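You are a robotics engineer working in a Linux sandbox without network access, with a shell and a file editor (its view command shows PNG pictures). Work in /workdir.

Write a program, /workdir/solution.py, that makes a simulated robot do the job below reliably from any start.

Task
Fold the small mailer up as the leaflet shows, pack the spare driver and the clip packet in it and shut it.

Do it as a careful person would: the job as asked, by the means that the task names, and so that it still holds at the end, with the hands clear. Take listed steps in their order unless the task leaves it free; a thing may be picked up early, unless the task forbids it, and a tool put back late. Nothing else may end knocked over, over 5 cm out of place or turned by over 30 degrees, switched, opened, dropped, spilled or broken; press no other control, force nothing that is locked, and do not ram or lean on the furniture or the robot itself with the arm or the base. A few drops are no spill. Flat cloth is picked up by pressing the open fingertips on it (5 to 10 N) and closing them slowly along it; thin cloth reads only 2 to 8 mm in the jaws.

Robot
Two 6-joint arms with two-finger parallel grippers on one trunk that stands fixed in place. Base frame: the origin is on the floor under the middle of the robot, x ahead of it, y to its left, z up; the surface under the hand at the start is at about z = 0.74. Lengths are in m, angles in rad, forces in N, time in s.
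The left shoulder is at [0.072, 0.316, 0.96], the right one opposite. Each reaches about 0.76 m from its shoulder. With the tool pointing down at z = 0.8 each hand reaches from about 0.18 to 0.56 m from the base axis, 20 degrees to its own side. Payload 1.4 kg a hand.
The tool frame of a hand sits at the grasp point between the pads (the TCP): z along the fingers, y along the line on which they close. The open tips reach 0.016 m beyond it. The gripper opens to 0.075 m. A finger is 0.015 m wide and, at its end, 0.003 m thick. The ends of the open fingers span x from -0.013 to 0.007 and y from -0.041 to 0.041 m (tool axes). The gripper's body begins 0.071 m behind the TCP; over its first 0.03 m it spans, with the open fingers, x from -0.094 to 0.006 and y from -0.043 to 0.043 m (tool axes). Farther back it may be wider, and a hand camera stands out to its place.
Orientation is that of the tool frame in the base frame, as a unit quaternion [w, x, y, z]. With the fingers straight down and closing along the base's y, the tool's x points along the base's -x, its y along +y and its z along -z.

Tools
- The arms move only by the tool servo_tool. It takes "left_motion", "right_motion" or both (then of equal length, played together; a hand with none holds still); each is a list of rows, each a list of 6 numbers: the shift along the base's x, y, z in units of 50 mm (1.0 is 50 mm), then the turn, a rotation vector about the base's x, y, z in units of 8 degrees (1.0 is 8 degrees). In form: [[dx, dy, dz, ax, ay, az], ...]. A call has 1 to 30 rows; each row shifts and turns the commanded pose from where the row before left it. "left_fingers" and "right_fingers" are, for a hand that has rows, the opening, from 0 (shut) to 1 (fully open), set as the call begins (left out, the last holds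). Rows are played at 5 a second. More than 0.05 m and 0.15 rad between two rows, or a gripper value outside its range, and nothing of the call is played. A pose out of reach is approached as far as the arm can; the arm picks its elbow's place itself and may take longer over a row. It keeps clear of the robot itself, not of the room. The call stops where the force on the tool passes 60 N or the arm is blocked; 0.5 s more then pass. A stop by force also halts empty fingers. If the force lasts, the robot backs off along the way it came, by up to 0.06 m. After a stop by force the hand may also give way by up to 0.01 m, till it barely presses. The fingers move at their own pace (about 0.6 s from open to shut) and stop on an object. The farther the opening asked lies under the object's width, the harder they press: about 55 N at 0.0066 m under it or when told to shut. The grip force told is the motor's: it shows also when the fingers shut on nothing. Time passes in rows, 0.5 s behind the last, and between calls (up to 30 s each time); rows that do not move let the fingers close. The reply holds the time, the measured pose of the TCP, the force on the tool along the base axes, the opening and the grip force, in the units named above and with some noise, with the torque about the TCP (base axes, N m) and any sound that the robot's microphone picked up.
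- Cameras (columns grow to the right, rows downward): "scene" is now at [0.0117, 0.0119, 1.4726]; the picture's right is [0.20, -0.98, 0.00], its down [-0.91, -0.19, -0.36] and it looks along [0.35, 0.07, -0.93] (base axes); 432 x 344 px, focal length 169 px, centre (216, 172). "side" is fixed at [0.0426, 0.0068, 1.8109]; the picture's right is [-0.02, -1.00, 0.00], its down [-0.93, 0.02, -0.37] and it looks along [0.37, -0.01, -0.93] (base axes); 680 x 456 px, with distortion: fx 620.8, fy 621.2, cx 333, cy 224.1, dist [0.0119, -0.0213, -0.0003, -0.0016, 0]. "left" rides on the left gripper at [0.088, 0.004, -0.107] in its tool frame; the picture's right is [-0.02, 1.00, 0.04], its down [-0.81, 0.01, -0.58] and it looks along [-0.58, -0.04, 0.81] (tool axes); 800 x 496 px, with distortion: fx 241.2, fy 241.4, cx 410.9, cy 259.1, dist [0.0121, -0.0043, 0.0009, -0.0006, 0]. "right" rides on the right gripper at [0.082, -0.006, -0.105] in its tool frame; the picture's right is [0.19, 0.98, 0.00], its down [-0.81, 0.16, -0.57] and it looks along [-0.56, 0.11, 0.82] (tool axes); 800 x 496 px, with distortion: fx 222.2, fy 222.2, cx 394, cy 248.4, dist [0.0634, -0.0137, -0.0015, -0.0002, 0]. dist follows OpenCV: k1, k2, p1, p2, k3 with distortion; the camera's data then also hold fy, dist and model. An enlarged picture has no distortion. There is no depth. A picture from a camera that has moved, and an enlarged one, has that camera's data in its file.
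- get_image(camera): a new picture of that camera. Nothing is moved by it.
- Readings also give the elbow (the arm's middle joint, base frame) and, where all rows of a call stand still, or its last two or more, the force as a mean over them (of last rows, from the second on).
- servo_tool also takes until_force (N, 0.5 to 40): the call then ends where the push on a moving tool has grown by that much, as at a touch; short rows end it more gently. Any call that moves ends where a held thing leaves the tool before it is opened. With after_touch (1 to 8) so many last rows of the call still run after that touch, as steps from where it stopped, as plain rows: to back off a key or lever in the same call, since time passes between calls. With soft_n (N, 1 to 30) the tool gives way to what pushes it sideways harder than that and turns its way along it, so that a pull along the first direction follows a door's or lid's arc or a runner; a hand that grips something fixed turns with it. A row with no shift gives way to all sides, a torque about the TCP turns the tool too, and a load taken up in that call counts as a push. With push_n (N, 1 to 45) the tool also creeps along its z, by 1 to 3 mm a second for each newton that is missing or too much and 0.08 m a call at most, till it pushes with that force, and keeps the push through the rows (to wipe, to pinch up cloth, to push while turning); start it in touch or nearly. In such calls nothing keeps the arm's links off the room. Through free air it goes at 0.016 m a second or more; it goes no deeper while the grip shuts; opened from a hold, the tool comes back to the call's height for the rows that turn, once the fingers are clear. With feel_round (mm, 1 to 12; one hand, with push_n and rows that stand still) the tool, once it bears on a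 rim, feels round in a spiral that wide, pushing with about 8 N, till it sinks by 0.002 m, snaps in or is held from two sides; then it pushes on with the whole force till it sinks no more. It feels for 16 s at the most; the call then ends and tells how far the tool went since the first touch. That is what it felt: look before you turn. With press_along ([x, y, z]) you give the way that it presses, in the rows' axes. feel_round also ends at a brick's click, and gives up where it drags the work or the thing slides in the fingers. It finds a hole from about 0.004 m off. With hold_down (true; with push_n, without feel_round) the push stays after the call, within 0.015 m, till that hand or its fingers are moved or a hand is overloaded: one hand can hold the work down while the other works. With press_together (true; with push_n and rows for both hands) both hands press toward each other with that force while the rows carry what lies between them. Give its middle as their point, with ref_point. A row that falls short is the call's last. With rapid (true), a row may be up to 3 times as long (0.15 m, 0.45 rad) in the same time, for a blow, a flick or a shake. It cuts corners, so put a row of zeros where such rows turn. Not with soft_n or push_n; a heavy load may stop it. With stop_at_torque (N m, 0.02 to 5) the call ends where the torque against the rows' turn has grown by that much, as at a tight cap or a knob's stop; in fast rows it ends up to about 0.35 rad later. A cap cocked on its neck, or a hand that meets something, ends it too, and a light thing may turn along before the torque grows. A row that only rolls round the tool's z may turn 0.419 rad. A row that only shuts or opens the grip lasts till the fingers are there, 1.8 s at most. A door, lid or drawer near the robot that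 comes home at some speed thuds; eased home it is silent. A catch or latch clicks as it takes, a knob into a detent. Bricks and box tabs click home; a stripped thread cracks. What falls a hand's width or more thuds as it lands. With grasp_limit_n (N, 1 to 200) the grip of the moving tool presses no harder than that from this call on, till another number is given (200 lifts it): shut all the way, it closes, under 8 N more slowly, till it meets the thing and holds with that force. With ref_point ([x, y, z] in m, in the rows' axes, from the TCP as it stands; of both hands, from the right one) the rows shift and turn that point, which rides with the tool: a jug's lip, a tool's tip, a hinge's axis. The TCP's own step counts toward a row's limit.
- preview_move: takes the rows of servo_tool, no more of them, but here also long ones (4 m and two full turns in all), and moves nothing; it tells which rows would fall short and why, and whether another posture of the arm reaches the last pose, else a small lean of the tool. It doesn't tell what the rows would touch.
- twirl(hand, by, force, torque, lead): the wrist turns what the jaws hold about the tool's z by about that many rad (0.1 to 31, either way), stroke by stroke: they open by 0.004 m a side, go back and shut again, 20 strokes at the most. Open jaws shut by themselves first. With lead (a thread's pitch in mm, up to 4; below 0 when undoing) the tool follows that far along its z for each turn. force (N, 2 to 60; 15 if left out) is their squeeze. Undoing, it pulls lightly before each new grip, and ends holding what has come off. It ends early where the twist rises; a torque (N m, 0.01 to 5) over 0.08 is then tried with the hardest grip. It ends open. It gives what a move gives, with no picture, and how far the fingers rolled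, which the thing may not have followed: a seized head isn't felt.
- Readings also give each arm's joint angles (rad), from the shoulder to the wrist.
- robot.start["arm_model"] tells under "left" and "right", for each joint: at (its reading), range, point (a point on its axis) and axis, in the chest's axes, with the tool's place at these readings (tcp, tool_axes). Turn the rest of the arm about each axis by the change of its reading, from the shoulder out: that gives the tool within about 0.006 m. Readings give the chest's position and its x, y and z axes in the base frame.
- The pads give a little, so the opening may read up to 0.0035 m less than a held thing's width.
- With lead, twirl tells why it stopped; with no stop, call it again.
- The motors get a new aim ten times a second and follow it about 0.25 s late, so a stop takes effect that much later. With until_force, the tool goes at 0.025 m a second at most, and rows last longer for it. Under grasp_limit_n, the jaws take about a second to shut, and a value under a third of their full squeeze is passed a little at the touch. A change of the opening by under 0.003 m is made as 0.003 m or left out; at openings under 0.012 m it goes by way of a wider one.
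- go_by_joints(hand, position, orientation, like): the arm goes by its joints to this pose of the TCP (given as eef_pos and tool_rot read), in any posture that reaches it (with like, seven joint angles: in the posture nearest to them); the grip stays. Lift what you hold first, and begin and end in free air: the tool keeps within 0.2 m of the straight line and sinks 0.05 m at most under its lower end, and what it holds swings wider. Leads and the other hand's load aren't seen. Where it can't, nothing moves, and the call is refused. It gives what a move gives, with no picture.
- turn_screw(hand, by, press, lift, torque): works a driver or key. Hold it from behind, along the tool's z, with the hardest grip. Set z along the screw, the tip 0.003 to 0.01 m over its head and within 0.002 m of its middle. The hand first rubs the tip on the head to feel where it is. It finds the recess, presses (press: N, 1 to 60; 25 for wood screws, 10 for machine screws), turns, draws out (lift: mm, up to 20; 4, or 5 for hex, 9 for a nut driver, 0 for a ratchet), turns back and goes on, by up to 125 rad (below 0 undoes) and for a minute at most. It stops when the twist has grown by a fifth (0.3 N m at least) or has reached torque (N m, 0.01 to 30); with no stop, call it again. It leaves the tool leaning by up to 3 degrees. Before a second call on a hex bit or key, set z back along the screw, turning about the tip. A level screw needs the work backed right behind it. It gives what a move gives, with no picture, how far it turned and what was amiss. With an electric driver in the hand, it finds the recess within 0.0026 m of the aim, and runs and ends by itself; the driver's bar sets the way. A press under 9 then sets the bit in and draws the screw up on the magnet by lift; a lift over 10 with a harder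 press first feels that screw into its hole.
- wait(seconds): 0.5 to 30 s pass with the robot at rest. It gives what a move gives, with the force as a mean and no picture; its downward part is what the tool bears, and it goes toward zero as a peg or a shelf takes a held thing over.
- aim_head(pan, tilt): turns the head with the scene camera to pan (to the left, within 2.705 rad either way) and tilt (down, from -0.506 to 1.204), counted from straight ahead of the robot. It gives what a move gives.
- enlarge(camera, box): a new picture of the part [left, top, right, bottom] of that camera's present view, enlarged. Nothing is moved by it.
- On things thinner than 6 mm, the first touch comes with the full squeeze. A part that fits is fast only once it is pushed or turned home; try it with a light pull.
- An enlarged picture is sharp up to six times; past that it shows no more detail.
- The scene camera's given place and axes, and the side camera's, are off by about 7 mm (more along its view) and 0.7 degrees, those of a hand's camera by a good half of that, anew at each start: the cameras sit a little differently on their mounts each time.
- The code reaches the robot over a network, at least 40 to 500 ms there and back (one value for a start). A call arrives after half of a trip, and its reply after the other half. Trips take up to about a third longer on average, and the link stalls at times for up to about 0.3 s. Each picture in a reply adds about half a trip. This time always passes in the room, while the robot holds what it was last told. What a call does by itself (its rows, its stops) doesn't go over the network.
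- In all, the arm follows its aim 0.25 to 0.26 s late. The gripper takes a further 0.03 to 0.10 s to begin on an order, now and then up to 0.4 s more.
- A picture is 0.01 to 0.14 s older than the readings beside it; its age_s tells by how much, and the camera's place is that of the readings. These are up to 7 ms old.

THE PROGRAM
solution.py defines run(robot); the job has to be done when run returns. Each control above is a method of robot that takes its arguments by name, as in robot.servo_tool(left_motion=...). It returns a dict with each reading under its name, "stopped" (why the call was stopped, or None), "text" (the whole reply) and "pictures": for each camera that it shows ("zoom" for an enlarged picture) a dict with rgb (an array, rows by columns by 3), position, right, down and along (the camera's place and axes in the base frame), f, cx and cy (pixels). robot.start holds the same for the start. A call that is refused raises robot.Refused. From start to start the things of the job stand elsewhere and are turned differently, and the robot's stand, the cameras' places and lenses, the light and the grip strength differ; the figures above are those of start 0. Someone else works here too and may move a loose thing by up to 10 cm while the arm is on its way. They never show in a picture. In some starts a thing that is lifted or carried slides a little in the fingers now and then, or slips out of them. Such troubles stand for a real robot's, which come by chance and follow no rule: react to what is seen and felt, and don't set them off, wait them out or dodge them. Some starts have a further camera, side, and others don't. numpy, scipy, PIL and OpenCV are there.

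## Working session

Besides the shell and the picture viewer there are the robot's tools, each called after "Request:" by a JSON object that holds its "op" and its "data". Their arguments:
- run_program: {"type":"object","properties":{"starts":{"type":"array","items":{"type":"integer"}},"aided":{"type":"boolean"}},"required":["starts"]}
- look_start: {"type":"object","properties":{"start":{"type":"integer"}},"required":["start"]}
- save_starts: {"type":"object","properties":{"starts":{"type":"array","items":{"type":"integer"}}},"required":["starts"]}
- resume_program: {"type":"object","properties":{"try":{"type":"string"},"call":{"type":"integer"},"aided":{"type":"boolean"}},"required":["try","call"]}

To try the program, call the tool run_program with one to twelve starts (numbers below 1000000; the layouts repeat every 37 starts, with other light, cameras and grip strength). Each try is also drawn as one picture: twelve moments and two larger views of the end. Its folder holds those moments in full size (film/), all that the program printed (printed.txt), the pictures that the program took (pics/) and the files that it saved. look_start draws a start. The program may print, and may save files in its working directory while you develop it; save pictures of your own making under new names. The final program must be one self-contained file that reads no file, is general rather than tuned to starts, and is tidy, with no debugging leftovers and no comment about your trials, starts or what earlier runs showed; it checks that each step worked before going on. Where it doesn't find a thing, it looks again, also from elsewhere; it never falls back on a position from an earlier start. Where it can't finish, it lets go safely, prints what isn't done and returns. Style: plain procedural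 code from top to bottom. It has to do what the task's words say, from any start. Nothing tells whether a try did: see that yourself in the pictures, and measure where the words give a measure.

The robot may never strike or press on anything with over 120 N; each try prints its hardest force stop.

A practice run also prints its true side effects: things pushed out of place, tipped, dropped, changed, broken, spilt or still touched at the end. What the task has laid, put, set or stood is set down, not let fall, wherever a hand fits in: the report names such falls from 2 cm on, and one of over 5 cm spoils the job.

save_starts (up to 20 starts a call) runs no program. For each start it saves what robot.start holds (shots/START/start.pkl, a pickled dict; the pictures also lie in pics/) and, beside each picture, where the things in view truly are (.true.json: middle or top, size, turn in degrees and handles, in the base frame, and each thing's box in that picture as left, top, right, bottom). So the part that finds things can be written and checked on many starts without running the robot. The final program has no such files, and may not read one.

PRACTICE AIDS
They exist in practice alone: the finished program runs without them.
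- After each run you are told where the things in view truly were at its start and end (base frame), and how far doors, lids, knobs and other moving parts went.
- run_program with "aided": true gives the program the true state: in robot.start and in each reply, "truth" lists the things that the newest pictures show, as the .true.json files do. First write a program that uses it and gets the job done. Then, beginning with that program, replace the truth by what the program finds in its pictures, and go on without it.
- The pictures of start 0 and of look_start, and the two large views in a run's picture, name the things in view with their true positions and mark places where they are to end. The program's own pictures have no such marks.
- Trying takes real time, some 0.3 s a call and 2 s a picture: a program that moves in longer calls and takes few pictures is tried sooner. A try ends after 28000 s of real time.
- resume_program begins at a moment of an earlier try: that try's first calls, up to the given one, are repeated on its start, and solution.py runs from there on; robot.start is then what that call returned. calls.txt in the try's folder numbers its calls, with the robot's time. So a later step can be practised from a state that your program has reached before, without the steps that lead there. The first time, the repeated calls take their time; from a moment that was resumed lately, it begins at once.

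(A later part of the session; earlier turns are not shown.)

Request:
{"op": "run_program", "data": {"starts": [296,297,298,299,300,301,305,308,321,327,329,331]}}

```text
start 296: the program ran to its end; ended at 1489 s after 606 calls; force stops 0; side effects: none; picture: runs/100_start296/film.png
truly, at the start (base frame, m): small mailer middle [0.383, 0.188, 0.741], turned 150.0 degrees; spare driver middle [0.456, -0.222, 0.748], turned -79.0 degrees; small mailer inside top [0.381, 0.185, 0.743], turned 150.0 degrees; clip packet middle [0.469, 0.362, 0.749], turned 50.0 degrees; small mailer right inner wall middle [0.227, 0.28, 0.741], turned to -0.0 degrees (shut 90.0, open 0.0); small mailer right front ear middle [0.331, 0.311, 0.741], turned to -0.0 degrees (shut 90.0, open 0.0); small mailer right wall top middle [0.254, 0.264, 0.741], turned to -0.0 degrees (shut 90.0, open 0.0); small mailer right outer wall middle [0.282, 0.248, 0.741], turned to -0.0 degrees (shut 90.0, open 0.0); small mailer tuck flap middle [0.264, -0.014, 0.741], turned to -0.0 degrees (shut 90.0, open 0.0)
truly, at the end (base frame, m): small mailer middle [0.409, -0.001, 0.741], turned -89.0 degrees; spare driver middle [0.422, 0.003, 0.751], turned -88.0 degrees; small mailer inside top [0.413, -0.001, 0.743], turned -89.0 degrees; clip packet middle [0.421, -0.004, 0.769], turned -88.0 degrees; small mailer right wall top middle [0.41, -0.086, 0.8], turned to 90.4 degrees (shut 90.0, open 0.0); small mailer left wall top middle [0.407, 0.084, 0.799], turned to 93.4 degrees (shut 90.0, open 0.0); small mailer right front ear middle [0.381, -0.087, 0.769], turned to 89.4 degrees (shut 90.0, open 0.0); small mailer right outer wall middle [0.41, -0.09, 0.771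], turned to 89.5 degrees (shut 90.0, open 0.0); small mailer left front ear middle [0.378, 0.084, 0.769], turned to 89.4 degrees (shut 90.0, open 0.0); small mailer left outer wall middle [0.407, 0.087, 0.771], turned to 89.5 degrees (shut 90.0, open 0.0); small mailer right inner wall middle [0.41, -0.083, 0.771], turned to 88.9 degrees (shut 90.0, open 0.0); small mailer right lid wing middle [0.411, -0.078, 0.776], turned to 88.9 degrees (shut 90.0, open 0.0); small mailer left inner wall middle [0.407, 0.08, 0.771], turned to 85.9 degrees (shut 90.0, open 0.0); small mailer left lid wing middle [0.409, 0.076, 0.776], turned to 88.9 degrees (shut 90.0, open 0.0); small mailer right back ear middle [0.439, -0.086, 0.769], turned to 89.5 degrees (shut 90.0, open 0.0); small mailer left back ear middle [0.436, 0.084, 0.769], turned to 89.5 degrees (shut 90.0, open 0.0)
truly, parts that move: small mailer right inner wall turns from 90 (shut) to 0 (open) degrees: -0 at the start, -0.5 to 111.4 on the way, 88.9 at the end; small mailer right front ear turns from 90 (shut) to 0 (open) degrees: -0 at the start, -55.9 to 155.2 on the way, 89.4 at the end; small mailer right wall top turns from 90 (shut) to 0 (open) degrees: -0 at the start, -0 to 98.5 on the way, 90.4 at the end; small mailer right outer wall turns from 90 (shut) to 0 (open) degrees: -0 at the start, -0.1 to 90.4 on the way, 89.5 at the end; small mailer tuck flap turns from 90 (shut) to 0 (open) degrees: -0 at the start, -0 to 114.6 on the way, 88 at the end; small mailer front wall turns from 90 (shut) to 0 (open) degrees: 0 at the start, 0 to 154 on the way, 89.3 at the end; small mailer right back ear turns from 90 (shut) to 0 (open) degrees: 0 at the start, -22 to 153.2 on the way, 89.5 at the end; small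 mailer back wall turns from 90 (shut) to 0 (open) degrees: -0 at the start, -0 to 147 on the way, 91.1 at the end

start 297: the program ran to its end; ended at 1270 s after 587 calls; force stops 0; side effects: none; picture: runs/100_start297/film.png
truly, at the start (base frame, m): small mailer middle [0.487, -0.094, 0.75], turned 32.0 degrees; spare driver middle [0.335, 0.222, 0.758], turned 110.0 degrees; small mailer inside top [0.485, -0.091, 0.751], turned 32.0 degrees; clip packet middle [0.334, -0.402, 0.756], turned -163.0 degrees; small mailer left inner wall middle [0.332, -0.189, 0.75], turned to -0.0 degrees (shut 90.0, open 0.0); small mailer left wall top middle [0.359, -0.173, 0.75], turned to -0.0 degrees (shut 90.0, open 0.0); small mailer left lid wing middle [0.32, -0.009, 0.75], turned to 0.0 degrees (shut 90.0, open 0.0); small mailer left outer wall middle [0.387, -0.156, 0.75], turned to -0.0 degrees (shut 90.0, open 0.0); small mailer left front ear middle [0.437, -0.218, 0.75], turned to -0.0 degrees (shut 90.0, open 0.0); small mailer left back ear middle [0.354, -0.083, 0.75], turned to 0.0 degrees (shut 90.0, open 0.0); small mailer tuck flap middle [0.364, 0.106, 0.75], turned to -0.0 degrees (shut 90.0, open 0.0); small mailer lid middle [0.404, 0.042, 0.75], turned to -0.0 degrees (shut 90.0, open 0.0); small mailer back wall middle [0.445, -0.025, 0.75], turned to -0.0 degrees (shut 90.0, open 0.0); small mailer front wall middle [0.529, -0.163, 0.75], turned to 0.0 degrees (shut 90.0, open 0.0); small mailer right lid wing middle [0.487, 0.093, 0.75], turned to 0.0 degrees (shut 90.0, open 0.0); small mailer right back ear middle [0.537, 0.029, 0.75], turned to 0.0 degrees (shut 90.0, open 0.0)
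truly, at the end (base frame, m): small mailer middle [0.411, 0.007, 0.75], turned -91.0 degrees; spare driver middle [0.426, 0.002, 0.761], turned -93.0 degrees; clip packet middle [0.424, 0.007, 0.778], turned -91.0 degrees; small mailer left wall top middle [0.413, 0.092, 0.808], turned to 85.6 degrees (shut 90.0, open 0.0); small mailer right wall top middle [0.41, -0.079, 0.808], turned to 84.8 degrees (shut 90.0, open 0.0); small mailer left front ear middle [0.383, 0.092, 0.778], turned to 89.4 degrees (shut 90.0, open 0.0); small mailer left outer wall middle [0.413, 0.095, 0.779], turned to 89.5 degrees (shut 90.0, open 0.0); small mailer right front ear middle [0.381, -0.078, 0.778], turned to 89.4 degrees (shut 90.0, open 0.0); small mailer right outer wall middle [0.41, -0.082, 0.779], turned to 89.5 degrees (shut 90.0, open 0.0); small mailer left inner wall middle [0.412, 0.088, 0.78], turned to 93.7 degrees (shut 90.0, open 0.0); small mailer left lid wing middle [0.414, 0.084, 0.785], turned to 89.0 degrees (shut 90.0, open 0.0); small mailer right inner wall middle [0.41, -0.075, 0.78], turned to 94.4 degrees (shut 90.0, open 0.0); small mailer right lid wing middle [0.411, -0.07, 0.785], turned to 91.0 degrees (shut 90.0, open 0.0); small mailer left back ear middle [0.441, 0.091, 0.777], turned to 89.5 degrees (shut 90.0, open 0.0); small mailer lid middle [0.412, 0.007, 0.806], turned to 91.5 degrees (shut 90.0, open 0.0); small mailer front wall middle [0.36, 0.007, 0.779], turned to 89.3 degrees (shut 90.0, open 0.0)
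truly, parts that move: small mailer left inner wall turns from 90 (shut) to 0 (open) degrees: -0 at the start, -0.4 to 110 on the way, 93.7 at the end; small mailer left wall top turns from 90 (shut) to 0 (open) degrees: -0 at the start, -0 to 98.8 on the way, 85.6 at the end; small mailer left lid wing turns from 90 (shut) to 0 (open) degrees: 0 at the start, -2.8 to 172 on the way, 89 at the end; small mailer left outer wall turns from 90 (shut) to 0 (open) degrees: -0 at the start, -0.1 to 90.4 on the way, 89.5 at the end; small mailer left front ear turns from 90 (shut) to 0 (open) degrees: -0 at the start, -56.7 to 156.1 on the way, 89.4 at the end; small mailer left back ear turns from 90 (shut) to 0 (open) degrees: 0 at the start, -71.8 to 147.7 on the way, 89.5 at the end; small mailer tuck flap turns from 90 (shut) to 0 (open) degrees: -0 at the start, -0 to 119.3 on the way, 88.1 at the end; small mailer lid turns from 90 (shut) to 0 (open) degrees: -0 at the start, -8.2 to 91.5 on the way, 91.5 at the end

start 298: the program ran to its end; ended at 1407 s after 600 calls; force stops 0; side effects: none; picture: runs/100_start298/film.png
truly, at the start (base frame, m): small mailer middle [0.415, -0.206, 0.749], turned -147.0 degrees; spare driver middle [0.423, -0.486, 0.757], turned -98.0 degrees; small mailer inside top [0.417, -0.21, 0.75], turned -147.0 degrees; clip packet middle [0.427, 0.168, 0.755], turned -52.0 degrees; small mailer right inner wall middle [0.263, -0.306, 0.749], turned to -0.0 degrees (shut 90.0, open 0.0); small mailer right wall top middle [0.289, -0.289, 0.749], turned to -0.0 degrees (shut 90.0, open 0.0); small mailer right back ear middle [0.368, -0.331, 0.749], turned to 0.0 degrees (shut 90.0, open 0.0); small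 mailer right lid wing middle [0.42, -0.394, 0.749], turned to 0.0 degrees (shut 90.0, open 0.0); small mailer right outer wall middle [0.316, -0.271, 0.749], turned to -0.0 degrees (shut 90.0, open 0.0); small mailer right front ear middle [0.281, -0.199, 0.749], turned to -0.0 degrees (shut 90.0, open 0.0)
truly, at the end (base frame, m): small mailer middle [0.409, 0.003, 0.749], turned -89.0 degrees; spare driver middle [0.422, 0.01, 0.76], turned 93.0 degrees; small mailer inside top [0.413, 0.004, 0.75], turned -89.0 degrees; clip packet middle [0.421, 0.001, 0.776], turned 91.0 degrees; small mailer right wall top middle [0.411, -0.082, 0.807], turned to 80.8 degrees (shut 90.0, open 0.0); small mailer left wall top middle [0.408, 0.089, 0.807], turned to 84.9 degrees (shut 90.0, open 0.0); small mailer right front ear middle [0.381, -0.082, 0.777], turned to 89.4 degrees (shut 90.0, open 0.0); small mailer left front ear middle [0.378, 0.088, 0.777], turned to 89.4 degrees (shut 90.0, open 0.0); small mailer right outer wall middle [0.411, -0.085, 0.778], turned to 89.6 degrees (shut 90.0, open 0.0); small mailer left outer wall middle [0.407, 0.092, 0.778], turned to 89.5 degrees (shut 90.0, open 0.0); small mailer right inner wall middle [0.411, -0.078, 0.78], turned to 98.4 degrees (shut 90.0, open 0.0); small mailer left inner wall middle [0.408, 0.085, 0.779], turned to 94.4 degrees (shut 90.0, open 0.0); small mailer left lid wing middle [0.409, 0.081, 0.783], turned to 89.0 degrees (shut 90.0, open 0.0); small mailer right lid wing middle [0.412, -0.073, 0.783], turned to 90.7 degrees (shut 90.0, open 0.0); small mailer left back ear middle [0.436, 0.089, 0.776], turned to 89.5 degrees (shut 90.0, open 0.0); small mailer right back ear middle [0.439, -0.081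, 0.776], turned to 89.5 degrees (shut 90.0, open 0.0)
truly, parts that move: small mailer right inner wall turns from 90 (shut) to 0 (open) degrees: -0 at the start, -0.4 to 110.7 on the way, 98.4 at the end; small mailer right wall top turns from 90 (shut) to 0 (open) degrees: -0 at the start, -0 to 98.5 on the way, 80.8 at the end; small mailer right back ear turns from 90 (shut) to 0 (open) degrees: 0 at the start, -72.7 to 147 on the way, 89.5 at the end; small mailer right lid wing turns from 90 (shut) to 0 (open) degrees: 0 at the start, -0.7 to 172 on the way, 90.7 at the end; small mailer right outer wall turns from 90 (shut) to 0 (open) degrees: -0 at the start, -0.1 to 90.5 on the way, 89.6 at the end; small mailer right front ear turns from 90 (shut) to 0 (open) degrees: -0 at the start, -57.2 to 150.4 on the way, 89.4 at the end; small mailer back wall turns from 90 (shut) to 0 (open) degrees: -0 at the start, -0 to 159.9 on the way, 91.3 at the end; small mailer lid turns from 90 (shut) to 0 (open) degrees: -0 at the start, -8.1 to 91.4 on the way, 91.4 at the end

start 299: the program ran to its end; ended at 1285 s after 617 calls; force stops 0; side effects: none; picture: runs/100_start299/film.png
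truly, at the start (base frame, m): small mailer middle [0.515, -0.053, 0.74], turned 86.0 degrees; spare driver middle [0.337, -0.386, 0.747], turned -141.0 degrees; small mailer inside top [0.511, -0.052, 0.741], turned 86.0 degrees; clip packet middle [0.39, 0.242, 0.746], turned -104.0 degrees; small mailer left lid wing middle [0.349, -0.139, 0.74], turned to 0.0 degrees (shut 90.0, open 0.0); small mailer left back ear middle [0.428, -0.154, 0.74], turned to 0.0 degrees (shut 90.0, open 0.0); small mailer lid middle [0.356, -0.041, 0.74], turned to -0.0 degrees (shut 90.0, open 0.0); small mailer back wall middle [0.435, -0.047, 0.74], turned to -0.0 degrees (shut 90.0, open 0.0); small mailer left wall top middle [0.504, -0.202, 0.74], turned to -0.0 degrees (shut 90.0, open 0.0); small mailer left outer wall middle [0.507, -0.17, 0.74], turned to -0.0 degrees (shut 90.0, open 0.0); small mailer right lid wing middle [0.363, 0.057, 0.74], turned to 0.0 degrees (shut 90.0, open 0.0); small mailer left inner wall middle [0.502, -0.234, 0.74], turned to -0.0 degrees (shut 90.0, open 0.0); small mailer tuck flap middle [0.281, -0.036, 0.74], turned to -0.0 degrees (shut 90.0, open 0.0); small mailer right back ear middle [0.444, 0.06, 0.74], turned to 0.0 degrees (shut 90.0, open 0.0); small mailer left front ear middle [0.586, -0.166, 0.74], turned to -0.0 degrees (shut 90.0, open 0.0); small mailer front wall middle [0.595, -0.058, 0.74], turned to 0.0 degrees (shut 90.0, open 0.0)
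truly, at the end (base frame, m): small mailer middle [0.411, 0.006, 0.74], turned -91.0 degrees; spare driver middle [0.424, 0.009, 0.75], turned -91.0 degrees; small mailer inside top [0.415, 0.006, 0.741], turned -91.0 degrees; clip packet middle [0.425, 0.004, 0.766], turned 90.0 degrees; small mailer left wall top middle [0.413, 0.091, 0.798], turned to 83.5 degrees (shut 90.0, open 0.0); small mailer right wall top middle [0.41, -0.079, 0.798], turned to 83.2 degrees (shut 90.0, open 0.0); small mailer left front ear middle [0.383, 0.092, 0.768], turned to 89.4 degrees (shut 90.0, open 0.0); small mailer left outer wall middle [0.413, 0.095, 0.769], turned to 89.6 degrees (shut 90.0, open 0.0); small mailer left inner wall middle [0.413, 0.087, 0.77], turned to 95.7 degrees (shut 90.0, open 0.0); small mailer left lid wing middle [0.414, 0.083, 0.774], turned to 89.0 degrees (shut 90.0, open 0.0); small mailer right front ear middle [0.381, -0.079, 0.768], turned to 89.4 degrees (shut 90.0, open 0.0); small mailer right outer wall middle [0.41, -0.082, 0.769], turned to 89.6 degrees (shut 90.0, open 0.0); small mailer left back ear middle [0.441, 0.091, 0.767], turned to 89.5 degrees (shut 90.0, open 0.0); small mailer right inner wall middle [0.41, -0.075, 0.77], turned to 96.0 degrees (shut 90.0, open 0.0); small mailer right lid wing middle [0.411, -0.068, 0.775], turned to 99.2 degrees (shut 90.0, open 0.0); small mailer right back ear middle [0.439, -0.079, 0.767], turned to 89.5 degrees (shut 90.0, open 0.0)
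truly, parts that move: small mailer left lid wing turns from 90 (shut) to 0 (open) degrees: 0 at the start, 0 to 172 on the way, 89 at the end; small mailer left back ear turns from 90 (shut) to 0 (open) degrees: 0 at the start, -43.1 to 144.9 on the way, 89.5 at the end; small mailer lid turns from 90 (shut) to 0 (open) degrees: -0 at the start, -1.4 to 91.5 on the way, 91.5 at the end; small mailer back wall turns from 90 (shut) to 0 (open) degrees: -0 at the start, -0 to 152.9 on the way, 91.2 at the end; small mailer left wall top turns from 90 (shut) to 0 (open) degrees: -0 at the start, -0 to 98.8 on the way, 83.5 at the end; small mailer left outer wall turns from 90 (shut) to 0 (open) degrees: -0 at the start, -0.1 to 90.4 on the way, 89.6 at the end; small mailer right lid wing turns from 90 (shut) to 0 (open) degrees: 0 at the start, -0.4 to 172 on the way, 99.2 at the end; small mailer left inner wall turns from 90 (shut) to 0 (open) degrees: -0 at the start, -0.3 to 105.5 on the way, 95.7 at the end

start 300: the program ran to its end; ended at 1212 s after 587 calls; force stops 0; side effects: none; picture: runs/100_start300/film.png
truly, at the start (base frame, m): small mailer middle [0.402, -0.185, 0.742], turned -54.0 degrees; spare driver middle [0.361, -0.467, 0.75], turned -83.0 degrees; small mailer inside top [0.405, -0.182, 0.744], turned -54.0 degrees; clip packet middle [0.482, 0.179, 0.749], turned 145.0 degrees; small mailer front wall middle [0.337, -0.232, 0.742], turned to 0.0 degrees (shut 90.0, open 0.0); small mailer right front ear middle [0.401, -0.318, 0.742], turned to -0.0 degrees (shut 90.0, open 0.0); small mailer left front ear middle [0.274, -0.145, 0.742], turned to -0.0 degrees (shut 90.0, open 0.0); small mailer right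 outer wall middle [0.471, -0.28, 0.742], turned to -0.0 degrees (shut 90.0, open 0.0); small mailer left outer wall middle [0.332, -0.09, 0.742], turned to -0.0 degrees (shut 90.0, open 0.0); small mailer right wall top middle [0.49, -0.306, 0.742], turned to -0.0 degrees (shut 90.0, open 0.0); small mailer left wall top middle [0.313, -0.064, 0.742], turned to -0.0 degrees (shut 90.0, open 0.0); small mailer back wall middle [0.467, -0.137, 0.742], turned to -0.0 degrees (shut 90.0, open 0.0); small mailer right inner wall middle [0.508, -0.331, 0.742], turned to -0.0 degrees (shut 90.0, open 0.0); small mailer left inner wall middle [0.295, -0.038, 0.742], turned to -0.0 degrees (shut 90.0, open 0.0); small mailer right back ear middle [0.529, -0.225, 0.742], turned to 0.0 degrees (shut 90.0, open 0.0); small mailer left back ear middle [0.402, -0.051, 0.742], turned to 0.0 degrees (shut 90.0, open 0.0)
truly, at the end (base frame, m): small mailer middle [0.417, 0.003, 0.742], turned -91.0 degrees; spare driver middle [0.433, 0.009, 0.753], turned 91.0 degrees; small mailer inside top [0.421, 0.003, 0.744], turned -91.0 degrees; clip packet middle [0.431, 0.0, 0.771], turned -91.0 degrees; small mailer left wall top middle [0.418, 0.088, 0.8], turned to 91.5 degrees (shut 90.0, open 0.0); small mailer right wall top middle [0.415, -0.082, 0.8], turned to 89.8 degrees (shut 90.0, open 0.0); small mailer left front ear middle [0.389, 0.088, 0.77], turned to 89.4 degrees (shut 90.0, open 0.0); small mailer left outer wall middle [0.418, 0.091, 0.772], turned to 89.5 degrees (shut 90.0, open 0.0); small mailer right outer wall middle [0.415, -0.086, 0.772], turned to 89.5 degrees (shut 90.0, open 0.0); small mailer left inner wall middle [0.418, 0.084, 0.772], turned to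 87.8 degrees (shut 90.0, open 0.0); small mailer left lid wing middle [0.419, 0.08, 0.777], turned to 88.9 degrees (shut 90.0, open 0.0); small mailer right inner wall middle [0.415, -0.079, 0.772], turned to 89.5 degrees (shut 90.0, open 0.0); small mailer right lid wing middle [0.416, -0.069, 0.778], turned to 103.2 degrees (shut 90.0, open 0.0); small mailer left back ear middle [0.447, 0.087, 0.77], turned to 89.5 degrees (shut 90.0, open 0.0); small mailer right back ear middle [0.444, -0.083, 0.77], turned to 89.5 degrees (shut 90.0, open 0.0); small mailer lid middle [0.417, 0.003, 0.798], turned to 91.5 degrees (shut 90.0, open 0.0)
truly, parts that move: small mailer front wall turns from 90 (shut) to 0 (open) degrees: 0 at the start, 0 to 153.6 on the way, 89.3 at the end; small mailer right front ear turns from 90 (shut) to 0 (open) degrees: -0 at the start, -50.2 to 154 on the way, 89.4 at the end; small mailer left front ear turns from 90 (shut) to 0 (open) degrees: -0 at the start, -54.3 to 151.7 on the way, 89.4 at the end; small mailer right outer wall turns from 90 (shut) to 0 (open) degrees: -0 at the start, -0.1 to 90.5 on the way, 89.5 at the end; small mailer left outer wall turns from 90 (shut) to 0 (open) degrees: -0 at the start, -0.1 to 90.4 on the way, 89.5 at the end; small mailer right wall top turns from 90 (shut) to 0 (open) degrees: -0 at the start, -0 to 99.1 on the way, 89.8 at the end; small mailer left wall top turns from 90 (shut) to 0 (open) degrees: -0 at the start, -0 to 99 on the way, 91.5 at the end; small mailer back wall turns from 90 (shut) to 0 (open) degrees: -0 at the start, -0 to 149.2 on the way, 91.2 at the end

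start 301: the program ran to its end; ended at 1542 s after 642 calls; force stops 0; side effects: none; picture: runs/100_start301/film.png
truly, at the start (base frame, m): small mailer middle [0.435, -0.036, 0.733], turned -44.0 degrees; spare driver middle [0.468, 0.259, 0.741], turned -120.0 degrees; small mailer inside top [0.438, -0.033, 0.735], turned -44.0 degrees; clip packet middle [0.382, -0.317, 0.74], turned -62.0 degrees; small mailer right front ear middle [0.458, -0.167, 0.733], turned to -0.0 degrees (shut 90.0, open 0.0); small mailer front wall middle [0.38, -0.094, 0.733], turned to 0.0 degrees (shut 90.0, open 0.0); small mailer right outer wall middle [0.52, -0.117, 0.733], turned to -0.0 degrees (shut 90.0, open 0.0); small mailer right wall top middle [0.544, -0.14, 0.733], turned to -0.0 degrees (shut 90.0, open 0.0); small mailer right inner wall middle [0.566, -0.161, 0.733], turned to -0.0 degrees (shut 90.0, open 0.0); small mailer left front ear middle [0.303, -0.019, 0.733], turned to -0.0 degrees (shut 90.0, open 0.0); small mailer right back ear middle [0.568, -0.053, 0.733], turned to 0.0 degrees (shut 90.0, open 0.0); small mailer back wall middle [0.491, 0.022, 0.733], turned to -0.0 degrees (shut 90.0, open 0.0); small mailer left outer wall middle [0.35, 0.045, 0.733], turned to -0.0 degrees (shut 90.0, open 0.0); small mailer left wall top middle [0.327, 0.068, 0.733], turned to -0.0 degrees (shut 90.0, open 0.0); small mailer left back ear middle [0.412, 0.095, 0.733], turned to 0.0 degrees (shut 90.0, open 0.0); small mailer left inner wall middle [0.304, 0.089, 0.733], turned to -0.0 degrees (shut 90.0, open 0.0)
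truly, at the end (base frame, m): small mailer middle [0.408, 0.004, 0.733], turned -91.0 degrees; spare driver middle [0.424, 0.0, 0.744], turned 88.0 degrees; small mailer inside top [0.412, 0.004, 0.735], turned -91.0 degrees; clip packet middle [0.42, 0.004, 0.762], turned -91.0 degrees; small mailer left wall top middle [0.41, 0.089, 0.792], turned to 81.1 degrees (shut 90.0, open 0.0); small mailer right wall top middle [0.406, -0.081, 0.792], turned to 84.9 degrees (shut 90.0, open 0.0); small mailer left front ear middle [0.381, 0.09, 0.761], turned to 89.4 degrees (shut 90.0, open 0.0); small mailer left outer wall middle [0.41, 0.093, 0.762], turned to 89.6 degrees (shut 90.0, open 0.0); small mailer right front ear middle [0.377, -0.08, 0.761], turned to 89.4 degrees (shut 90.0, open 0.0); small mailer left inner wall middle [0.41, 0.085, 0.764], turned to 98.1 degrees (shut 90.0, open 0.0); small mailer right outer wall middle [0.406, -0.084, 0.762], turned to 89.5 degrees (shut 90.0, open 0.0); small mailer left lid wing middle [0.411, 0.081, 0.768], turned to 89.0 degrees (shut 90.0, open 0.0); small mailer right inner wall middle [0.406, -0.077, 0.764], turned to 94.4 degrees (shut 90.0, open 0.0); small mailer left back ear middle [0.439, 0.088, 0.76], turned to 89.5 degrees (shut 90.0, open 0.0); small mailer right lid wing middle [0.408, -0.072, 0.768], turned to 91.5 degrees (shut 90.0, open 0.0); small mailer right back ear middle [0.435, -0.082, 0.76], turned to 89.5 degrees (shut 90.0, open 0.0)
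truly, parts that move: small mailer right front ear turns from 90 (shut) to 0 (open) degrees: -0 at the start, -51.1 to 150.8 on the way, 89.4 at the end; small mailer front wall turns from 90 (shut) to 0 (open) degrees: 0 at the start, 0 to 153.9 on the way, 89.2 at the end; small mailer right outer wall turns from 90 (shut) to 0 (open) degrees: -0 at the start, -0.1 to 90.4 on the way, 89.5 at the end; small mailer right wall top turns from 90 (shut) to 0 (open) degrees: -0 at the start, -0 to 98.1 on the way, 84.9 at the end; small mailer right inner wall turns from 90 (shut) to 0 (open) degrees: -0 at the start, -0.1 to 110.7 on the way, 94.4 at the end; small mailer left front ear turns from 90 (shut) to 0 (open) degrees: -0 at the start, -55.3 to 154.6 on the way, 89.4 at the end; small mailer right back ear turns from 90 (shut) to 0 (open) degrees: 0 at the start, -48.9 to 151.2 on the way, 89.5 at the end; small mailer back wall turns from 90 (shut) to 0 (open) degrees: -0 at the start, -0 to 153.9 on the way, 91.2 at the end

start 305: the program ran to its end; ended at 1424 s after 683 calls; force stops 0; side effects: none; picture: runs/100_start305/film.png
truly, at the start (base frame, m): small mailer middle [0.406, -0.111, 0.748], turned -132.0 degrees; spare driver middle [0.494, 0.174, 0.756], turned 178.0 degrees; small mailer inside top [0.409, -0.114, 0.75], turned -132.0 degrees; clip packet middle [0.29, -0.359, 0.755], turned 121.0 degrees; small mailer right inner wall middle [0.285, -0.246, 0.748], turned to -0.0 degrees (shut 90.0, open 0.0); small mailer right wall top middle [0.306, -0.223, 0.748], turned to -0.0 degrees (shut 90.0, open 0.0); small mailer right outer wall middle [0.328, -0.199, 0.748], turned to -0.0 degrees (shut 90.0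, open 0.0); small mailer right back ear middle [0.393, -0.244, 0.748], turned to 0.0 degrees (shut 90.0, open 0.0); small mailer right front ear middle [0.275, -0.139, 0.748], turned to -0.0 degrees (shut 90.0, open 0.0); small mailer right lid wing middle [0.46, -0.291, 0.748], turned to 0.0 degrees (shut 90.0, open 0.0); small mailer back wall middle [0.466, -0.165, 0.748], turned to -0.0 degrees (shut 90.0, open 0.0); small mailer front wall middle [0.346, -0.058, 0.748], turned to 0.0 degrees (shut 90.0, open 0.0); small mailer lid middle [0.525, -0.217, 0.748], turned to -0.0 degrees (shut 90.0, open 0.0); small mailer tuck flap middle [0.581, -0.268, 0.748], turned to -0.0 degrees (shut 90.0, open 0.0); small mailer left back ear middle [0.536, -0.084, 0.748], turned to 0.0 degrees (shut 90.0, open 0.0); small mailer left outer wall middle [0.484, -0.024, 0.748], turned to -0.0 degrees (shut 90.0, open 0.0)
truly, at the end (base frame, m): small mailer middle [0.419, -0.001, 0.748], turned -91.0 degrees; spare driver middle [0.434, -0.007, 0.759], turned -91.0 degrees; small mailer inside top [0.423, -0.001, 0.75], turned -91.0 degrees; clip packet middle [0.432, -0.002, 0.775], turned -90.0 degrees; small mailer left wall top middle [0.42, 0.084, 0.807], turned to 80.0 degrees (shut 90.0, open 0.0); small mailer right wall top middle [0.418, -0.086, 0.807], turned to 80.5 degrees (shut 90.0, open 0.0); small mailer left front ear middle [0.391, 0.084, 0.776], turned to 89.5 degrees (shut 90.0, open 0.0); small mailer left outer wall middle [0.42, 0.087, 0.778], turned to 89.6 degrees (shut 90.0, open 0.0); small mailer right front ear middle [0.389, -0.086, 0.776], turned to 89.4 degrees (shut 90.0, open 0.0); small mailer left inner wall middle [0.42, 0.08, 0.78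], turned to 99.2 degrees (shut 90.0, open 0.0); small mailer left lid wing middle [0.421, 0.076, 0.783], turned to 89.0 degrees (shut 90.0, open 0.0); small mailer right outer wall middle [0.418, -0.09, 0.778], turned to 89.6 degrees (shut 90.0, open 0.0); small mailer right inner wall middle [0.418, -0.083, 0.779], turned to 98.7 degrees (shut 90.0, open 0.0); small mailer left back ear middle [0.448, 0.084, 0.776], turned to 89.5 degrees (shut 90.0, open 0.0); small mailer right lid wing middle [0.419, -0.078, 0.783], turned to 89.3 degrees (shut 90.0, open 0.0); small mailer right back ear middle [0.447, -0.086, 0.776], turned to 89.5 degrees (shut 90.0, open 0.0)
truly, parts that move: small mailer right inner wall turns from 90 (shut) to 0 (open) degrees: -0 at the start, -0.3 to 112.9 on the way, 98.7 at the end; small mailer right wall top turns from 90 (shut) to 0 (open) degrees: -0 at the start, -0.2 to 87.5 on the way, 80.5 at the end; small mailer right outer wall turns from 90 (shut) to 0 (open) degrees: -0 at the start, -0.1 to 90.4 on the way, 89.6 at the end; small mailer right back ear turns from 90 (shut) to 0 (open) degrees: 0 at the start, -70.7 to 157.9 on the way, 89.5 at the end; small mailer right front ear turns from 90 (shut) to 0 (open) degrees: -0 at the start, -56.7 to 160.7 on the way, 89.4 at the end; small mailer right lid wing turns from 90 (shut) to 0 (open) degrees: 0 at the start, -1.3 to 172 on the way, 89.3 at the end; small mailer back wall turns from 90 (shut) to 0 (open) degrees: -0 at the start, -0 to 160.1 on the way, 91.3 at the end; small mailer front wall turns from 90 (shut) to 0 (open) degrees: 0 at the start, 0 to 154.3 on the way, 89.2 at the end

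start 308: the program ran to its end; ended at 1374 s after 587 calls; force stops 0; side effects: none; picture: runs/100_start308/film.png
truly, at the start (base frame, m): small mailer middle [0.486, -0.1, 0.735], turned -125.0 degrees; spare driver middle [0.507, 0.117, 0.743], turned -176.0 degrees; small mailer inside top [0.489, -0.102, 0.736], turned -125.0 degrees; clip packet middle [0.495, -0.42, 0.741], turned -133.0 degrees; small mailer right inner wall middle [0.381, -0.248, 0.735], turned to -0.0 degrees (shut 90.0, open 0.0); small mailer right wall top middle [0.399, -0.222, 0.735], turned to -0.0 degrees (shut 90.0, open 0.0); small mailer right outer wall middle [0.418, -0.196, 0.735], turned to -0.0 degrees (shut 90.0, open 0.0); small mailer right front ear middle [0.359, -0.142, 0.735], turned to -0.0 degrees (shut 90.0, open 0.0); small mailer right back ear middle [0.488, -0.233, 0.735], turned to 0.0 degrees (shut 90.0, open 0.0); small mailer right lid wing middle [0.559, -0.272, 0.735], turned to 0.0 degrees (shut 90.0, open 0.0); small mailer front wall middle [0.42, -0.054, 0.735], turned to 0.0 degrees (shut 90.0, open 0.0); small mailer back wall middle [0.552, -0.147, 0.735], turned to -0.0 degrees (shut 90.0, open 0.0); small mailer lid middle [0.616, -0.192, 0.735], turned to -0.0 degrees (shut 90.0, open 0.0); small mailer left front ear middle [0.483, 0.033, 0.735], turned to -0.0 degrees (shut 90.0, open 0.0); small mailer left outer wall middle [0.554, -0.004, 0.735], turned to -0.0 degrees (shut 90.0, open 0.0); small mailer tuck flap middle [0.677, -0.236, 0.735], turned to -0.0 degrees (shut 90.0, open 0.0)
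truly, at the end (base frame, m): small mailer middle [0.433, 0.008, 0.735], turned -90.0 degrees; spare driver middle [0.453, 0.004, 0.746], turned 89.0 degrees; small mailer inside top [0.437, 0.008, 0.736], turned -90.0 degrees; clip packet middle [0.448, 0.007, 0.764], turned -90.0 degrees; small mailer left wall top middle [0.434, 0.093, 0.793], turned to 82.5 degrees (shut 90.0, open 0.0); small mailer right wall top middle [0.433, -0.077, 0.793], turned to 84.2 degrees (shut 90.0, open 0.0); small mailer left front ear middle [0.404, 0.093, 0.763], turned to 89.4 degrees (shut 90.0, open 0.0); small mailer right front ear middle [0.404, -0.077, 0.763], turned to 89.4 degrees (shut 90.0, open 0.0); small mailer left outer wall middle [0.434, 0.097, 0.764], turned to 89.6 degrees (shut 90.0, open 0.0); small mailer right outer wall middle [0.433, -0.08, 0.764], turned to 89.5 degrees (shut 90.0, open 0.0); small mailer left inner wall middle [0.434, 0.09, 0.766], turned to 96.7 degrees (shut 90.0, open 0.0); small mailer left lid wing middle [0.435, 0.086, 0.769], turned to 89.0 degrees (shut 90.0, open 0.0); small mailer right inner wall middle [0.433, -0.073, 0.765], turned to 95.1 degrees (shut 90.0, open 0.0); small mailer right lid wing middle [0.434, -0.067, 0.77], turned to 94.0 degrees (shut 90.0, open 0.0); small mailer left back ear middle [0.462, 0.093, 0.762], turned to 89.5 degrees (shut 90.0, open 0.0); small mailer right back ear middle [0.462, -0.077, 0.762], turned to 89.5 degrees (shut 90.0, open 0.0)
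truly, parts that move: small mailer right inner wall turns from 90 (shut) to 0 (open) degrees: -0 at the start, -0.3 to 114.4 on the way, 95.1 at the end; small mailer right wall top turns from 90 (shut) to 0 (open) degrees: -0 at the start, -0 to 98.7 on the way, 84.2 at the end; small mailer right outer wall turns from 90 (shut) to 0 (open) degrees: -0 at the start, -0.8 to 90.5 on the way, 89.5 at the end; small mailer right front ear turns from 90 (shut) to 0 (open) degrees: -0 at the start, -56 to 157.8 on the way, 89.4 at the end; small mailer right back ear turns from 90 (shut) to 0 (open) degrees: 0 at the start, -69.8 to 150.2 on the way, 89.5 at the end; small mailer right lid wing turns from 90 (shut) to 0 (open) degrees: 0 at the start, -0.6 to 172 on the way, 94 at the end; small mailer front wall turns from 90 (shut) to 0 (open) degrees: 0 at the start, 0 to 154.1 on the way, 89.1 at the end; small mailer back wall turns from 90 (shut) to 0 (open) degrees: -0 at the start, -0 to 159.9 on the way, 91.3 at the end

start 321: the program ran to its end; ended at 1075 s after 476 calls; force stops 0; side effects: spare driver is still touched; spare driver does not stay where it was left; picture: runs/100_start321/film.png
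truly, at the start (base frame, m): small mailer middle [0.531, 0.122, 0.733], turned 17.0 degrees; spare driver middle [0.545, -0.057, 0.742], turned -150.0 degrees; small mailer inside top [0.53, 0.126, 0.735], turned 17.0 degrees; clip packet middle [0.412, 0.477, 0.74], turned -145.0 degrees; small mailer left lid wing middle [0.39, 0.245, 0.733], turned to 0.0 degrees (shut 90.0, open 0.0); small mailer tuck flap middle [0.461, 0.346, 0.733], turned to -0.0 degrees (shut 90.0, open 0.0); small mailer lid middle [0.483, 0.274, 0.733], turned to -0.0 degrees (shut 90.0, open 0.0); small mailer left back ear middle [0.405, 0.165, 0.733], turned to 0.0 degrees (shut 90.0, open 0.0); small mailer back wall middle [0.507, 0.199, 0.733], turned to -0.0 degrees (shut 90.0, open 0.0); small mailer right lid wing middle [0.577, 0.304, 0.733], turned to 0.0 degrees (shut 90.0, open 0.0); small mailer left outer wall middle [0.419, 0.087, 0.733], turned to -0.0 degrees (shut 90.0, open 0.0); small mailer left wall top middle [0.388, 0.077, 0.733], turned to -0.0 degrees (shut 90.0, open 0.0); small mailer left inner wall middle [0.358, 0.068, 0.733], turned to -0.0 degrees (shut 90.0, open 0.0); small mailer right back ear middle [0.61, 0.23, 0.733], turned to 0.0 degrees (shut 90.0, open 0.0); small mailer left front ear middle [0.452, 0.014, 0.733], turned to -0.0 degrees (shut 90.0, open 0.0); small mailer right outer wall middle [0.643, 0.157, 0.733], turned to -0.0 degrees (shut 90.0, open 0.0)
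truly, at the end (base frame, m): small mailer middle [0.45, -0.005, 0.733], turned -88.0 degrees; spare driver middle [0.507, 0.376, 1.03], turned -48.0 degrees; small mailer inside top [0.454, -0.005, 0.735], turned -88.0 degrees; clip packet middle [0.412, 0.477, 0.74], turned -145.0 degrees; small mailer left lid wing middle [0.499, 0.095, 0.842], turned to -0.8 degrees (shut 90.0, open 0.0); small mailer left wall top middle [0.447, 0.08, 0.792], turned to 85.3 degrees (shut 90.0, open 0.0); small mailer tuck flap middle [0.495, -0.004, 0.915], turned to 18.2 degrees (shut 90.0, open 0.0); small mailer left outer wall middle [0.446, 0.083, 0.763], turned to 89.5 degrees (shut 90.0, open 0.0); small mailer left back ear middle [0.476, 0.081, 0.761], turned to 89.4 degrees (shut 90.0, open 0.0); small mailer left inner wall middle [0.447, 0.076, 0.764], turned to 93.9 degrees (shut 90.0, open 0.0); small mailer left front ear middle [0.417, 0.079, 0.761], turned to 89.4 degrees (shut 90.0, open 0.0); small mailer lid middle [0.502, -0.003, 0.841], turned to -0.7 degrees (shut 90.0, open 0.0)
truly, parts that move: small mailer left lid wing turns from 90 (shut) to 0 (open) degrees: 0 at the start, -0.8 to 0.3 on the way, -0.8 at the end; small mailer tuck flap turns from 90 (shut) to 0 (open) degrees: -0 at the start, -0 to 41.8 on the way, 18.2 at the end; small mailer lid turns from 90 (shut) to 0 (open) degrees: -0 at the start, -1.1 to 9.6 on the way, -0.7 at the end; small mailer left back ear turns from 90 (shut) to 0 (open) degrees: 0 at the start, -43.1 to 152.5 on the way, 89.4 at the end; small mailer back wall turns from 90 (shut) to 0 (open) degrees: -0 at the start, -0 to 152.9 on the way, 89.7 at the end; small mailer right lid wing turns from 90 (shut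) to 0 (open) degrees: 0 at the start, 0 to 8 on the way, 1 at the end; small mailer left outer wall turns from 90 (shut) to 0 (open) degrees: -0 at the start, -1.3 to 90.5 on the way, 89.5 at the end; small mailer left wall top turns from 90 (shut) to 0 (open) degrees: -0 at the start, -0 to 98.7 on the way, 85.3 at the end
The mailer is not packed and shut: an item clings to the fingers.

start 327: the program ran to its end; ended at 1726 s after 678 calls; force stops 0; side effects: none; picture: runs/100_start327/film.png
truly, at the start (base frame, m): small mailer middle [0.442, -0.066, 0.747], turned -103.0 degrees; spare driver middle [0.384, 0.377, 0.754], turned -57.0 degrees; small mailer inside top [0.446, -0.067, 0.748], turned -103.0 degrees; clip packet middle [0.483, -0.384, 0.753], turned -95.0 degrees; small mailer right front ear middle [0.341, -0.154, 0.747], turned to -0.0 degrees (shut 90.0, open 0.0); small mailer right wall top middle [0.409, -0.213, 0.747], turned to -0.0 degrees (shut 90.0, open 0.0); small mailer right outer wall middle [0.416, -0.181, 0.747], turned to -0.0 degrees (shut 90.0, open 0.0); small mailer right inner wall middle [0.402, -0.243, 0.747], turned to -0.0 degrees (shut 90.0, open 0.0); small mailer left front ear middle [0.388, 0.056, 0.747], turned to -0.0 degrees (shut 90.0, open 0.0); small mailer front wall middle [0.364, -0.049, 0.747], turned to 0.0 degrees (shut 90.0, open 0.0); small mailer right back ear middle [0.496, -0.188, 0.747], turned to 0.0 degrees (shut 90.0, open 0.0); small mailer left wall top middle [0.475, 0.08, 0.747], turned to -0.0 degrees (shut 90.0, open 0.0); small mailer left inner wall middle [0.482, 0.111, 0.747], turned to -0.0 degrees (shut 90.0, open 0.0); small mailer left outer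 wall middle [0.468, 0.048, 0.747], turned to -0.0 degrees (shut 90.0, open 0.0); small mailer back wall middle [0.521, -0.084, 0.747], turned to -0.0 degrees (shut 90.0, open 0.0); small mailer right lid wing middle [0.576, -0.197, 0.747], turned to 0.0 degrees (shut 90.0, open 0.0)
truly, at the end (base frame, m): small mailer middle [0.408, 0.007, 0.747], turned -92.0 degrees; spare driver middle [0.425, 0.003, 0.757], turned -89.0 degrees; small mailer inside top [0.412, 0.007, 0.748], turned -92.0 degrees; clip packet middle [0.421, 0.011, 0.773], turned 90.0 degrees; small mailer left wall top middle [0.411, 0.092, 0.805], turned to 81.2 degrees (shut 90.0, open 0.0); small mailer right wall top middle [0.404, -0.078, 0.805], turned to 85.0 degrees (shut 90.0, open 0.0); small mailer left lid wing middle [0.408, 0.085, 0.793], turned to 89.0 degrees (shut 90.0, open 0.0); small mailer left front ear middle [0.382, 0.094, 0.775], turned to 89.4 degrees (shut 90.0, open 0.0); small mailer left outer wall middle [0.411, 0.096, 0.776], turned to 89.6 degrees (shut 90.0, open 0.0); small mailer left inner wall middle [0.411, 0.089, 0.778], turned to 98.0 degrees (shut 90.0, open 0.0); small mailer right lid wing middle [0.402, -0.068, 0.793], turned to 94.1 degrees (shut 90.0, open 0.0); small mailer right front ear middle [0.374, -0.076, 0.775], turned to 89.5 degrees (shut 90.0, open 0.0); small mailer right outer wall middle [0.404, -0.081, 0.776], turned to 89.5 degrees (shut 90.0, open 0.0); small mailer left back ear middle [0.44, 0.091, 0.774], turned to 89.5 degrees (shut 90.0, open 0.0); small mailer right inner wall middle [0.404, -0.074, 0.777], turned to 94.3 degrees (shut 90.0, open 0.0); small mailer lid middle [0.409, 0.007, 0.814], turned to 78.9 degrees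 (shut 90.0, open 0.0)
truly, parts that move: small mailer right front ear turns from 90 (shut) to 0 (open) degrees: -0 at the start, -55.3 to 159.2 on the way, 89.5 at the end; small mailer right wall top turns from 90 (shut) to 0 (open) degrees: -0 at the start, -0 to 94.8 on the way, 85 at the end; small mailer right outer wall turns from 90 (shut) to 0 (open) degrees: -0 at the start, -0.1 to 90.5 on the way, 89.5 at the end; small mailer right inner wall turns from 90 (shut) to 0 (open) degrees: -0 at the start, -0 to 110.7 on the way, 94.3 at the end; small mailer left front ear turns from 90 (shut) to 0 (open) degrees: -0 at the start, -51.1 to 157.2 on the way, 89.4 at the end; small mailer front wall turns from 90 (shut) to 0 (open) degrees: 0 at the start, 0 to 153.9 on the way, 89.3 at the end; small mailer right back ear turns from 90 (shut) to 0 (open) degrees: 0 at the start, -24.7 to 134.4 on the way, 89.4 at the end; small mailer left wall top turns from 90 (shut) to 0 (open) degrees: -0 at the start, -0 to 98.9 on the way, 81.2 at the end
The mailer is not shut: the lid doesn't stay shut.

start 329: the program ran to its end; ended at 1277 s after 535 calls; force stops 0; side effects: none; picture: runs/100_start329/film.png
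truly, at the start (base frame, m): small mailer middle [0.463, -0.103, 0.751], turned 138.0 degrees; spare driver middle [0.517, -0.371, 0.759], turned -140.0 degrees; small mailer inside top [0.461, -0.106, 0.753], turned 138.0 degrees; clip packet middle [0.43, 0.157, 0.758], turned 5.0 degrees; small mailer tuck flap middle [0.305, -0.276, 0.751], turned to -0.0 degrees (shut 90.0, open 0.0); small mailer lid middle [0.356, -0.221, 0.751], turned to -0.0 degrees (shut 90.0, open 0.0); small mailer left lid wing middle [0.428, -0.287, 0.751], turned to 0.0 degrees (shut 90.0, open 0.0); small mailer right lid wing middle [0.283, -0.155, 0.751], turned to 0.0 degrees (shut 90.0, open 0.0); small mailer back wall middle [0.409, -0.163, 0.751], turned to -0.0 degrees (shut 90.0, open 0.0); small mailer left back ear middle [0.489, -0.234, 0.751], turned to 0.0 degrees (shut 90.0, open 0.0); small mailer right back ear middle [0.331, -0.089, 0.751], turned to 0.0 degrees (shut 90.0, open 0.0); small mailer left outer wall middle [0.55, -0.182, 0.751], turned to -0.0 degrees (shut 90.0, open 0.0); small mailer left wall top middle [0.574, -0.204, 0.751], turned to -0.0 degrees (shut 90.0, open 0.0); small mailer right outer wall middle [0.376, -0.024, 0.751], turned to -0.0 degrees (shut 90.0, open 0.0); small mailer left inner wall middle [0.597, -0.225, 0.751], turned to -0.0 degrees (shut 90.0, open 0.0); small mailer right wall top middle [0.353, -0.002, 0.751], turned to -0.0 degrees (shut 90.0, open 0.0)
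truly, at the end (base frame, m): small mailer middle [0.413, 0.012, 0.751], turned -90.0 degrees; spare driver middle [0.517, -0.371, 0.759], turned -140.0 degrees; small mailer inside top [0.417, 0.012, 0.753], turned -90.0 degrees; clip packet middle [0.44, 0.367, 0.758], turned 0.0 degrees; small mailer left lid wing middle [0.473, 0.109, 0.859], turned to 0.1 degrees (shut 90.0, open 0.0); small mailer left inner wall middle [0.414, 0.192, 0.759], turned to 15.3 degrees (shut 90.0, open 0.0); small mailer right inner wall middle [0.412, -0.137, 0.794], turned to 70.2 degrees (shut 90.0, open 0.0); small mailer right lid wing middle [0.472, -0.087, 0.859], turned to 1.8 degrees (shut 90.0, open 0.0); small mailer left wall top middle [0.414, 0.162, 0.751], turned to -0.1 degrees (shut 90.0, open 0.0); small mailer right wall top middle [0.412, -0.137, 0.764], turned to 14.5 degrees (shut 90.0, open 0.0); small mailer left front ear middle [0.384, 0.096, 0.779], turned to 91.1 degrees (shut 90.0, open 0.0); small mailer left outer wall middle [0.414, 0.129, 0.751], turned to 0.2 degrees (shut 90.0, open 0.0); small mailer tuck flap middle [0.472, 0.011, 0.933], turned to 14.8 degrees (shut 90.0, open 0.0); small mailer left back ear middle [0.445, 0.098, 0.78], turned to 86.4 degrees (shut 90.0, open 0.0); small mailer right front ear middle [0.383, -0.079, 0.779], turned to 74.8 degrees (shut 90.0, open 0.0); small mailer right outer wall middle [0.412, -0.105, 0.757], turned to 11.5 degrees (shut 90.0, open 0.0)
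truly, parts that move: small mailer tuck flap turns from 90 (shut) to 0 (open) degrees: -0 at the start, -0 to 39.5 on the way, 14.8 at the end; small mailer lid turns from 90 (shut) to 0 (open) degrees: -0 at the start, -9.2 to 9.5 on the way, -0.5 at the end; small mailer left lid wing turns from 90 (shut) to 0 (open) degrees: 0 at the start, -0.5 to 0.1 on the way, 0.1 at the end; small mailer right lid wing turns from 90 (shut) to 0 (open) degrees: 0 at the start, 0 to 6.1 on the way, 1.8 at the end; small mailer back wall turns from 90 (shut) to 0 (open) degrees: -0 at the start, -0 to 160.6 on the way, 85.9 at the end; small mailer left back ear turns from 90 (shut) to 0 (open) degrees: 0 at the start, -72.9 to 149.2 on the way, 86.4 at the end; small mailer right back ear turns from 90 (shut) to 0 (open) degrees: 0 at the start, -73 to 149.4 on the way, 87.2 at the end; small mailer left outer wall turns from 90 (shut) to 0 (open) degrees: -0 at the start, -0.1 to 0.7 on the way, 0.2 at the end
The mailer is not folded, packed and shut: a side wall doesn't lock.

start 331: the program ran to its end; ended at 1271 s after 607 calls; force stops 0; side effects: none; picture: runs/100_start331/film.png
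truly, at the start (base frame, m): small mailer middle [0.504, 0.011, 0.733], turned 109.0 degrees; spare driver middle [0.578, -0.269, 0.741], turned -138.0 degrees; small mailer inside top [0.501, 0.009, 0.734], turned 109.0 degrees; clip packet middle [0.379, 0.263, 0.739], turned -113.0 degrees; small mailer right inner wall middle [0.445, 0.182, 0.733], turned to -0.0 degrees (shut 90.0, open 0.0); small mailer right wall top middle [0.455, 0.152, 0.733], turned to -0.0 degrees (shut 90.0, open 0.0); small mailer right back ear middle [0.394, 0.086, 0.733], turned to 0.0 degrees (shut 90.0, open 0.0); small mailer right outer wall middle [0.466, 0.122, 0.733], turned to -0.0 degrees (shut 90.0, open 0.0); small mailer right lid wing middle [0.321, 0.051, 0.733], turned to 0.0 degrees (shut 90.0, open 0.0); small mailer right front ear middle [0.544, 0.138, 0.733], turned to -0.0 degrees (shut 90.0, open 0.0); small mailer back wall middle [0.428, -0.016, 0.733], turned to -0.0 degrees (shut 90.0, open 0.0); small mailer lid middle [0.354, -0.042, 0.733], turned to -0.0 degrees (shut 90.0, open 0.0); small mailer tuck flap middle [0.283, -0.067, 0.733], turned to -0.0 degrees (shut 90.0, open 0.0); small mailer front wall middle [0.58, 0.037, 0.733], turned to 0.0 degrees (shut 90.0, open 0.0); small mailer left lid wing middle [0.386, -0.135, 0.733], turned to 0.0 degrees (shut 90.0, open 0.0); small mailer left back ear middle [0.465, -0.117, 0.733], turned to 0.0 degrees (shut 90.0, open 0.0)
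truly, at the end (base frame, m): small mailer middle [0.417, 0.002, 0.733], turned -92.0 degrees; spare driver middle [0.436, 0.009, 0.744], turned -90.0 degrees; small mailer inside top [0.421, 0.002, 0.734], turned -92.0 degrees; clip packet middle [0.43, -0.001, 0.761], turned 88.0 degrees; small mailer left wall top middle [0.42, 0.087, 0.791], turned to 85.9 degrees (shut 90.0, open 0.0); small mailer right wall top middle [0.415, -0.083, 0.791], turned to 82.7 degrees (shut 90.0, open 0.0); small mailer left front ear middle [0.391, 0.088, 0.761], turned to 89.4 degrees (shut 90.0, open 0.0); small mailer left outer wall middle [0.42, 0.09, 0.762], turned to 89.5 degrees (shut 90.0, open 0.0); small mailer right front ear middle [0.385, -0.082, 0.761], turned to 89.4 degrees (shut 90.0, open 0.0); small mailer right outer wall middle [0.414, -0.087, 0.762], turned to 89.6 degrees (shut 90.0, open 0.0); small mailer left inner wall middle [0.42, 0.083, 0.763], turned to 93.3 degrees (shut 90.0, open 0.0); small mailer left lid wing middle [0.421, 0.079, 0.767], turned to 89.0 degrees (shut 90.0, open 0.0); small mailer right inner wall middle [0.415, -0.079, 0.763], turned to 96.5 degrees (shut 90.0, open 0.0); small mailer right lid wing middle [0.416, -0.074, 0.767], turned to 92.0 degrees (shut 90.0, open 0.0); small mailer left back ear middle [0.448, 0.086, 0.76], turned to 89.5 degrees (shut 90.0, open 0.0); small mailer right back ear middle [0.443, -0.084, 0.76], turned to 89.5 degrees (shut 90.0, open 0.0)
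truly, parts that move: small mailer right inner wall turns from 90 (shut) to 0 (open) degrees: -0 at the start, -0 to 112.9 on the way, 96.5 at the end; small mailer right wall top turns from 90 (shut) to 0 (open) degrees: -0 at the start, -0 to 97 on the way, 82.7 at the end; small mailer right back ear turns from 90 (shut) to 0 (open) degrees: 0 at the start, -70 to 151.1 on the way, 89.5 at the end; small mailer right outer wall turns from 90 (shut) to 0 (open) degrees: -0 at the start, -0.8 to 90.5 on the way, 89.6 at the end; small mailer right lid wing turns from 90 (shut) to 0 (open) degrees: 0 at the start, -1.3 to 172 on the way, 92 at the end; small mailer right front ear turns from 90 (shut) to 0 (open) degrees: -0 at the start, -55.5 to 155.4 on the way, 89.4 at the end; small mailer back wall turns from 90 (shut) to 0 (open) degrees: -0 at the start, -0 to 160 on the way, 91.3 at the end; small mailer lid turns from 90 (shut) to 0 (open) degrees: -0 at the start, -8.6 to 91.4 on the way, 91.4 at the end
```

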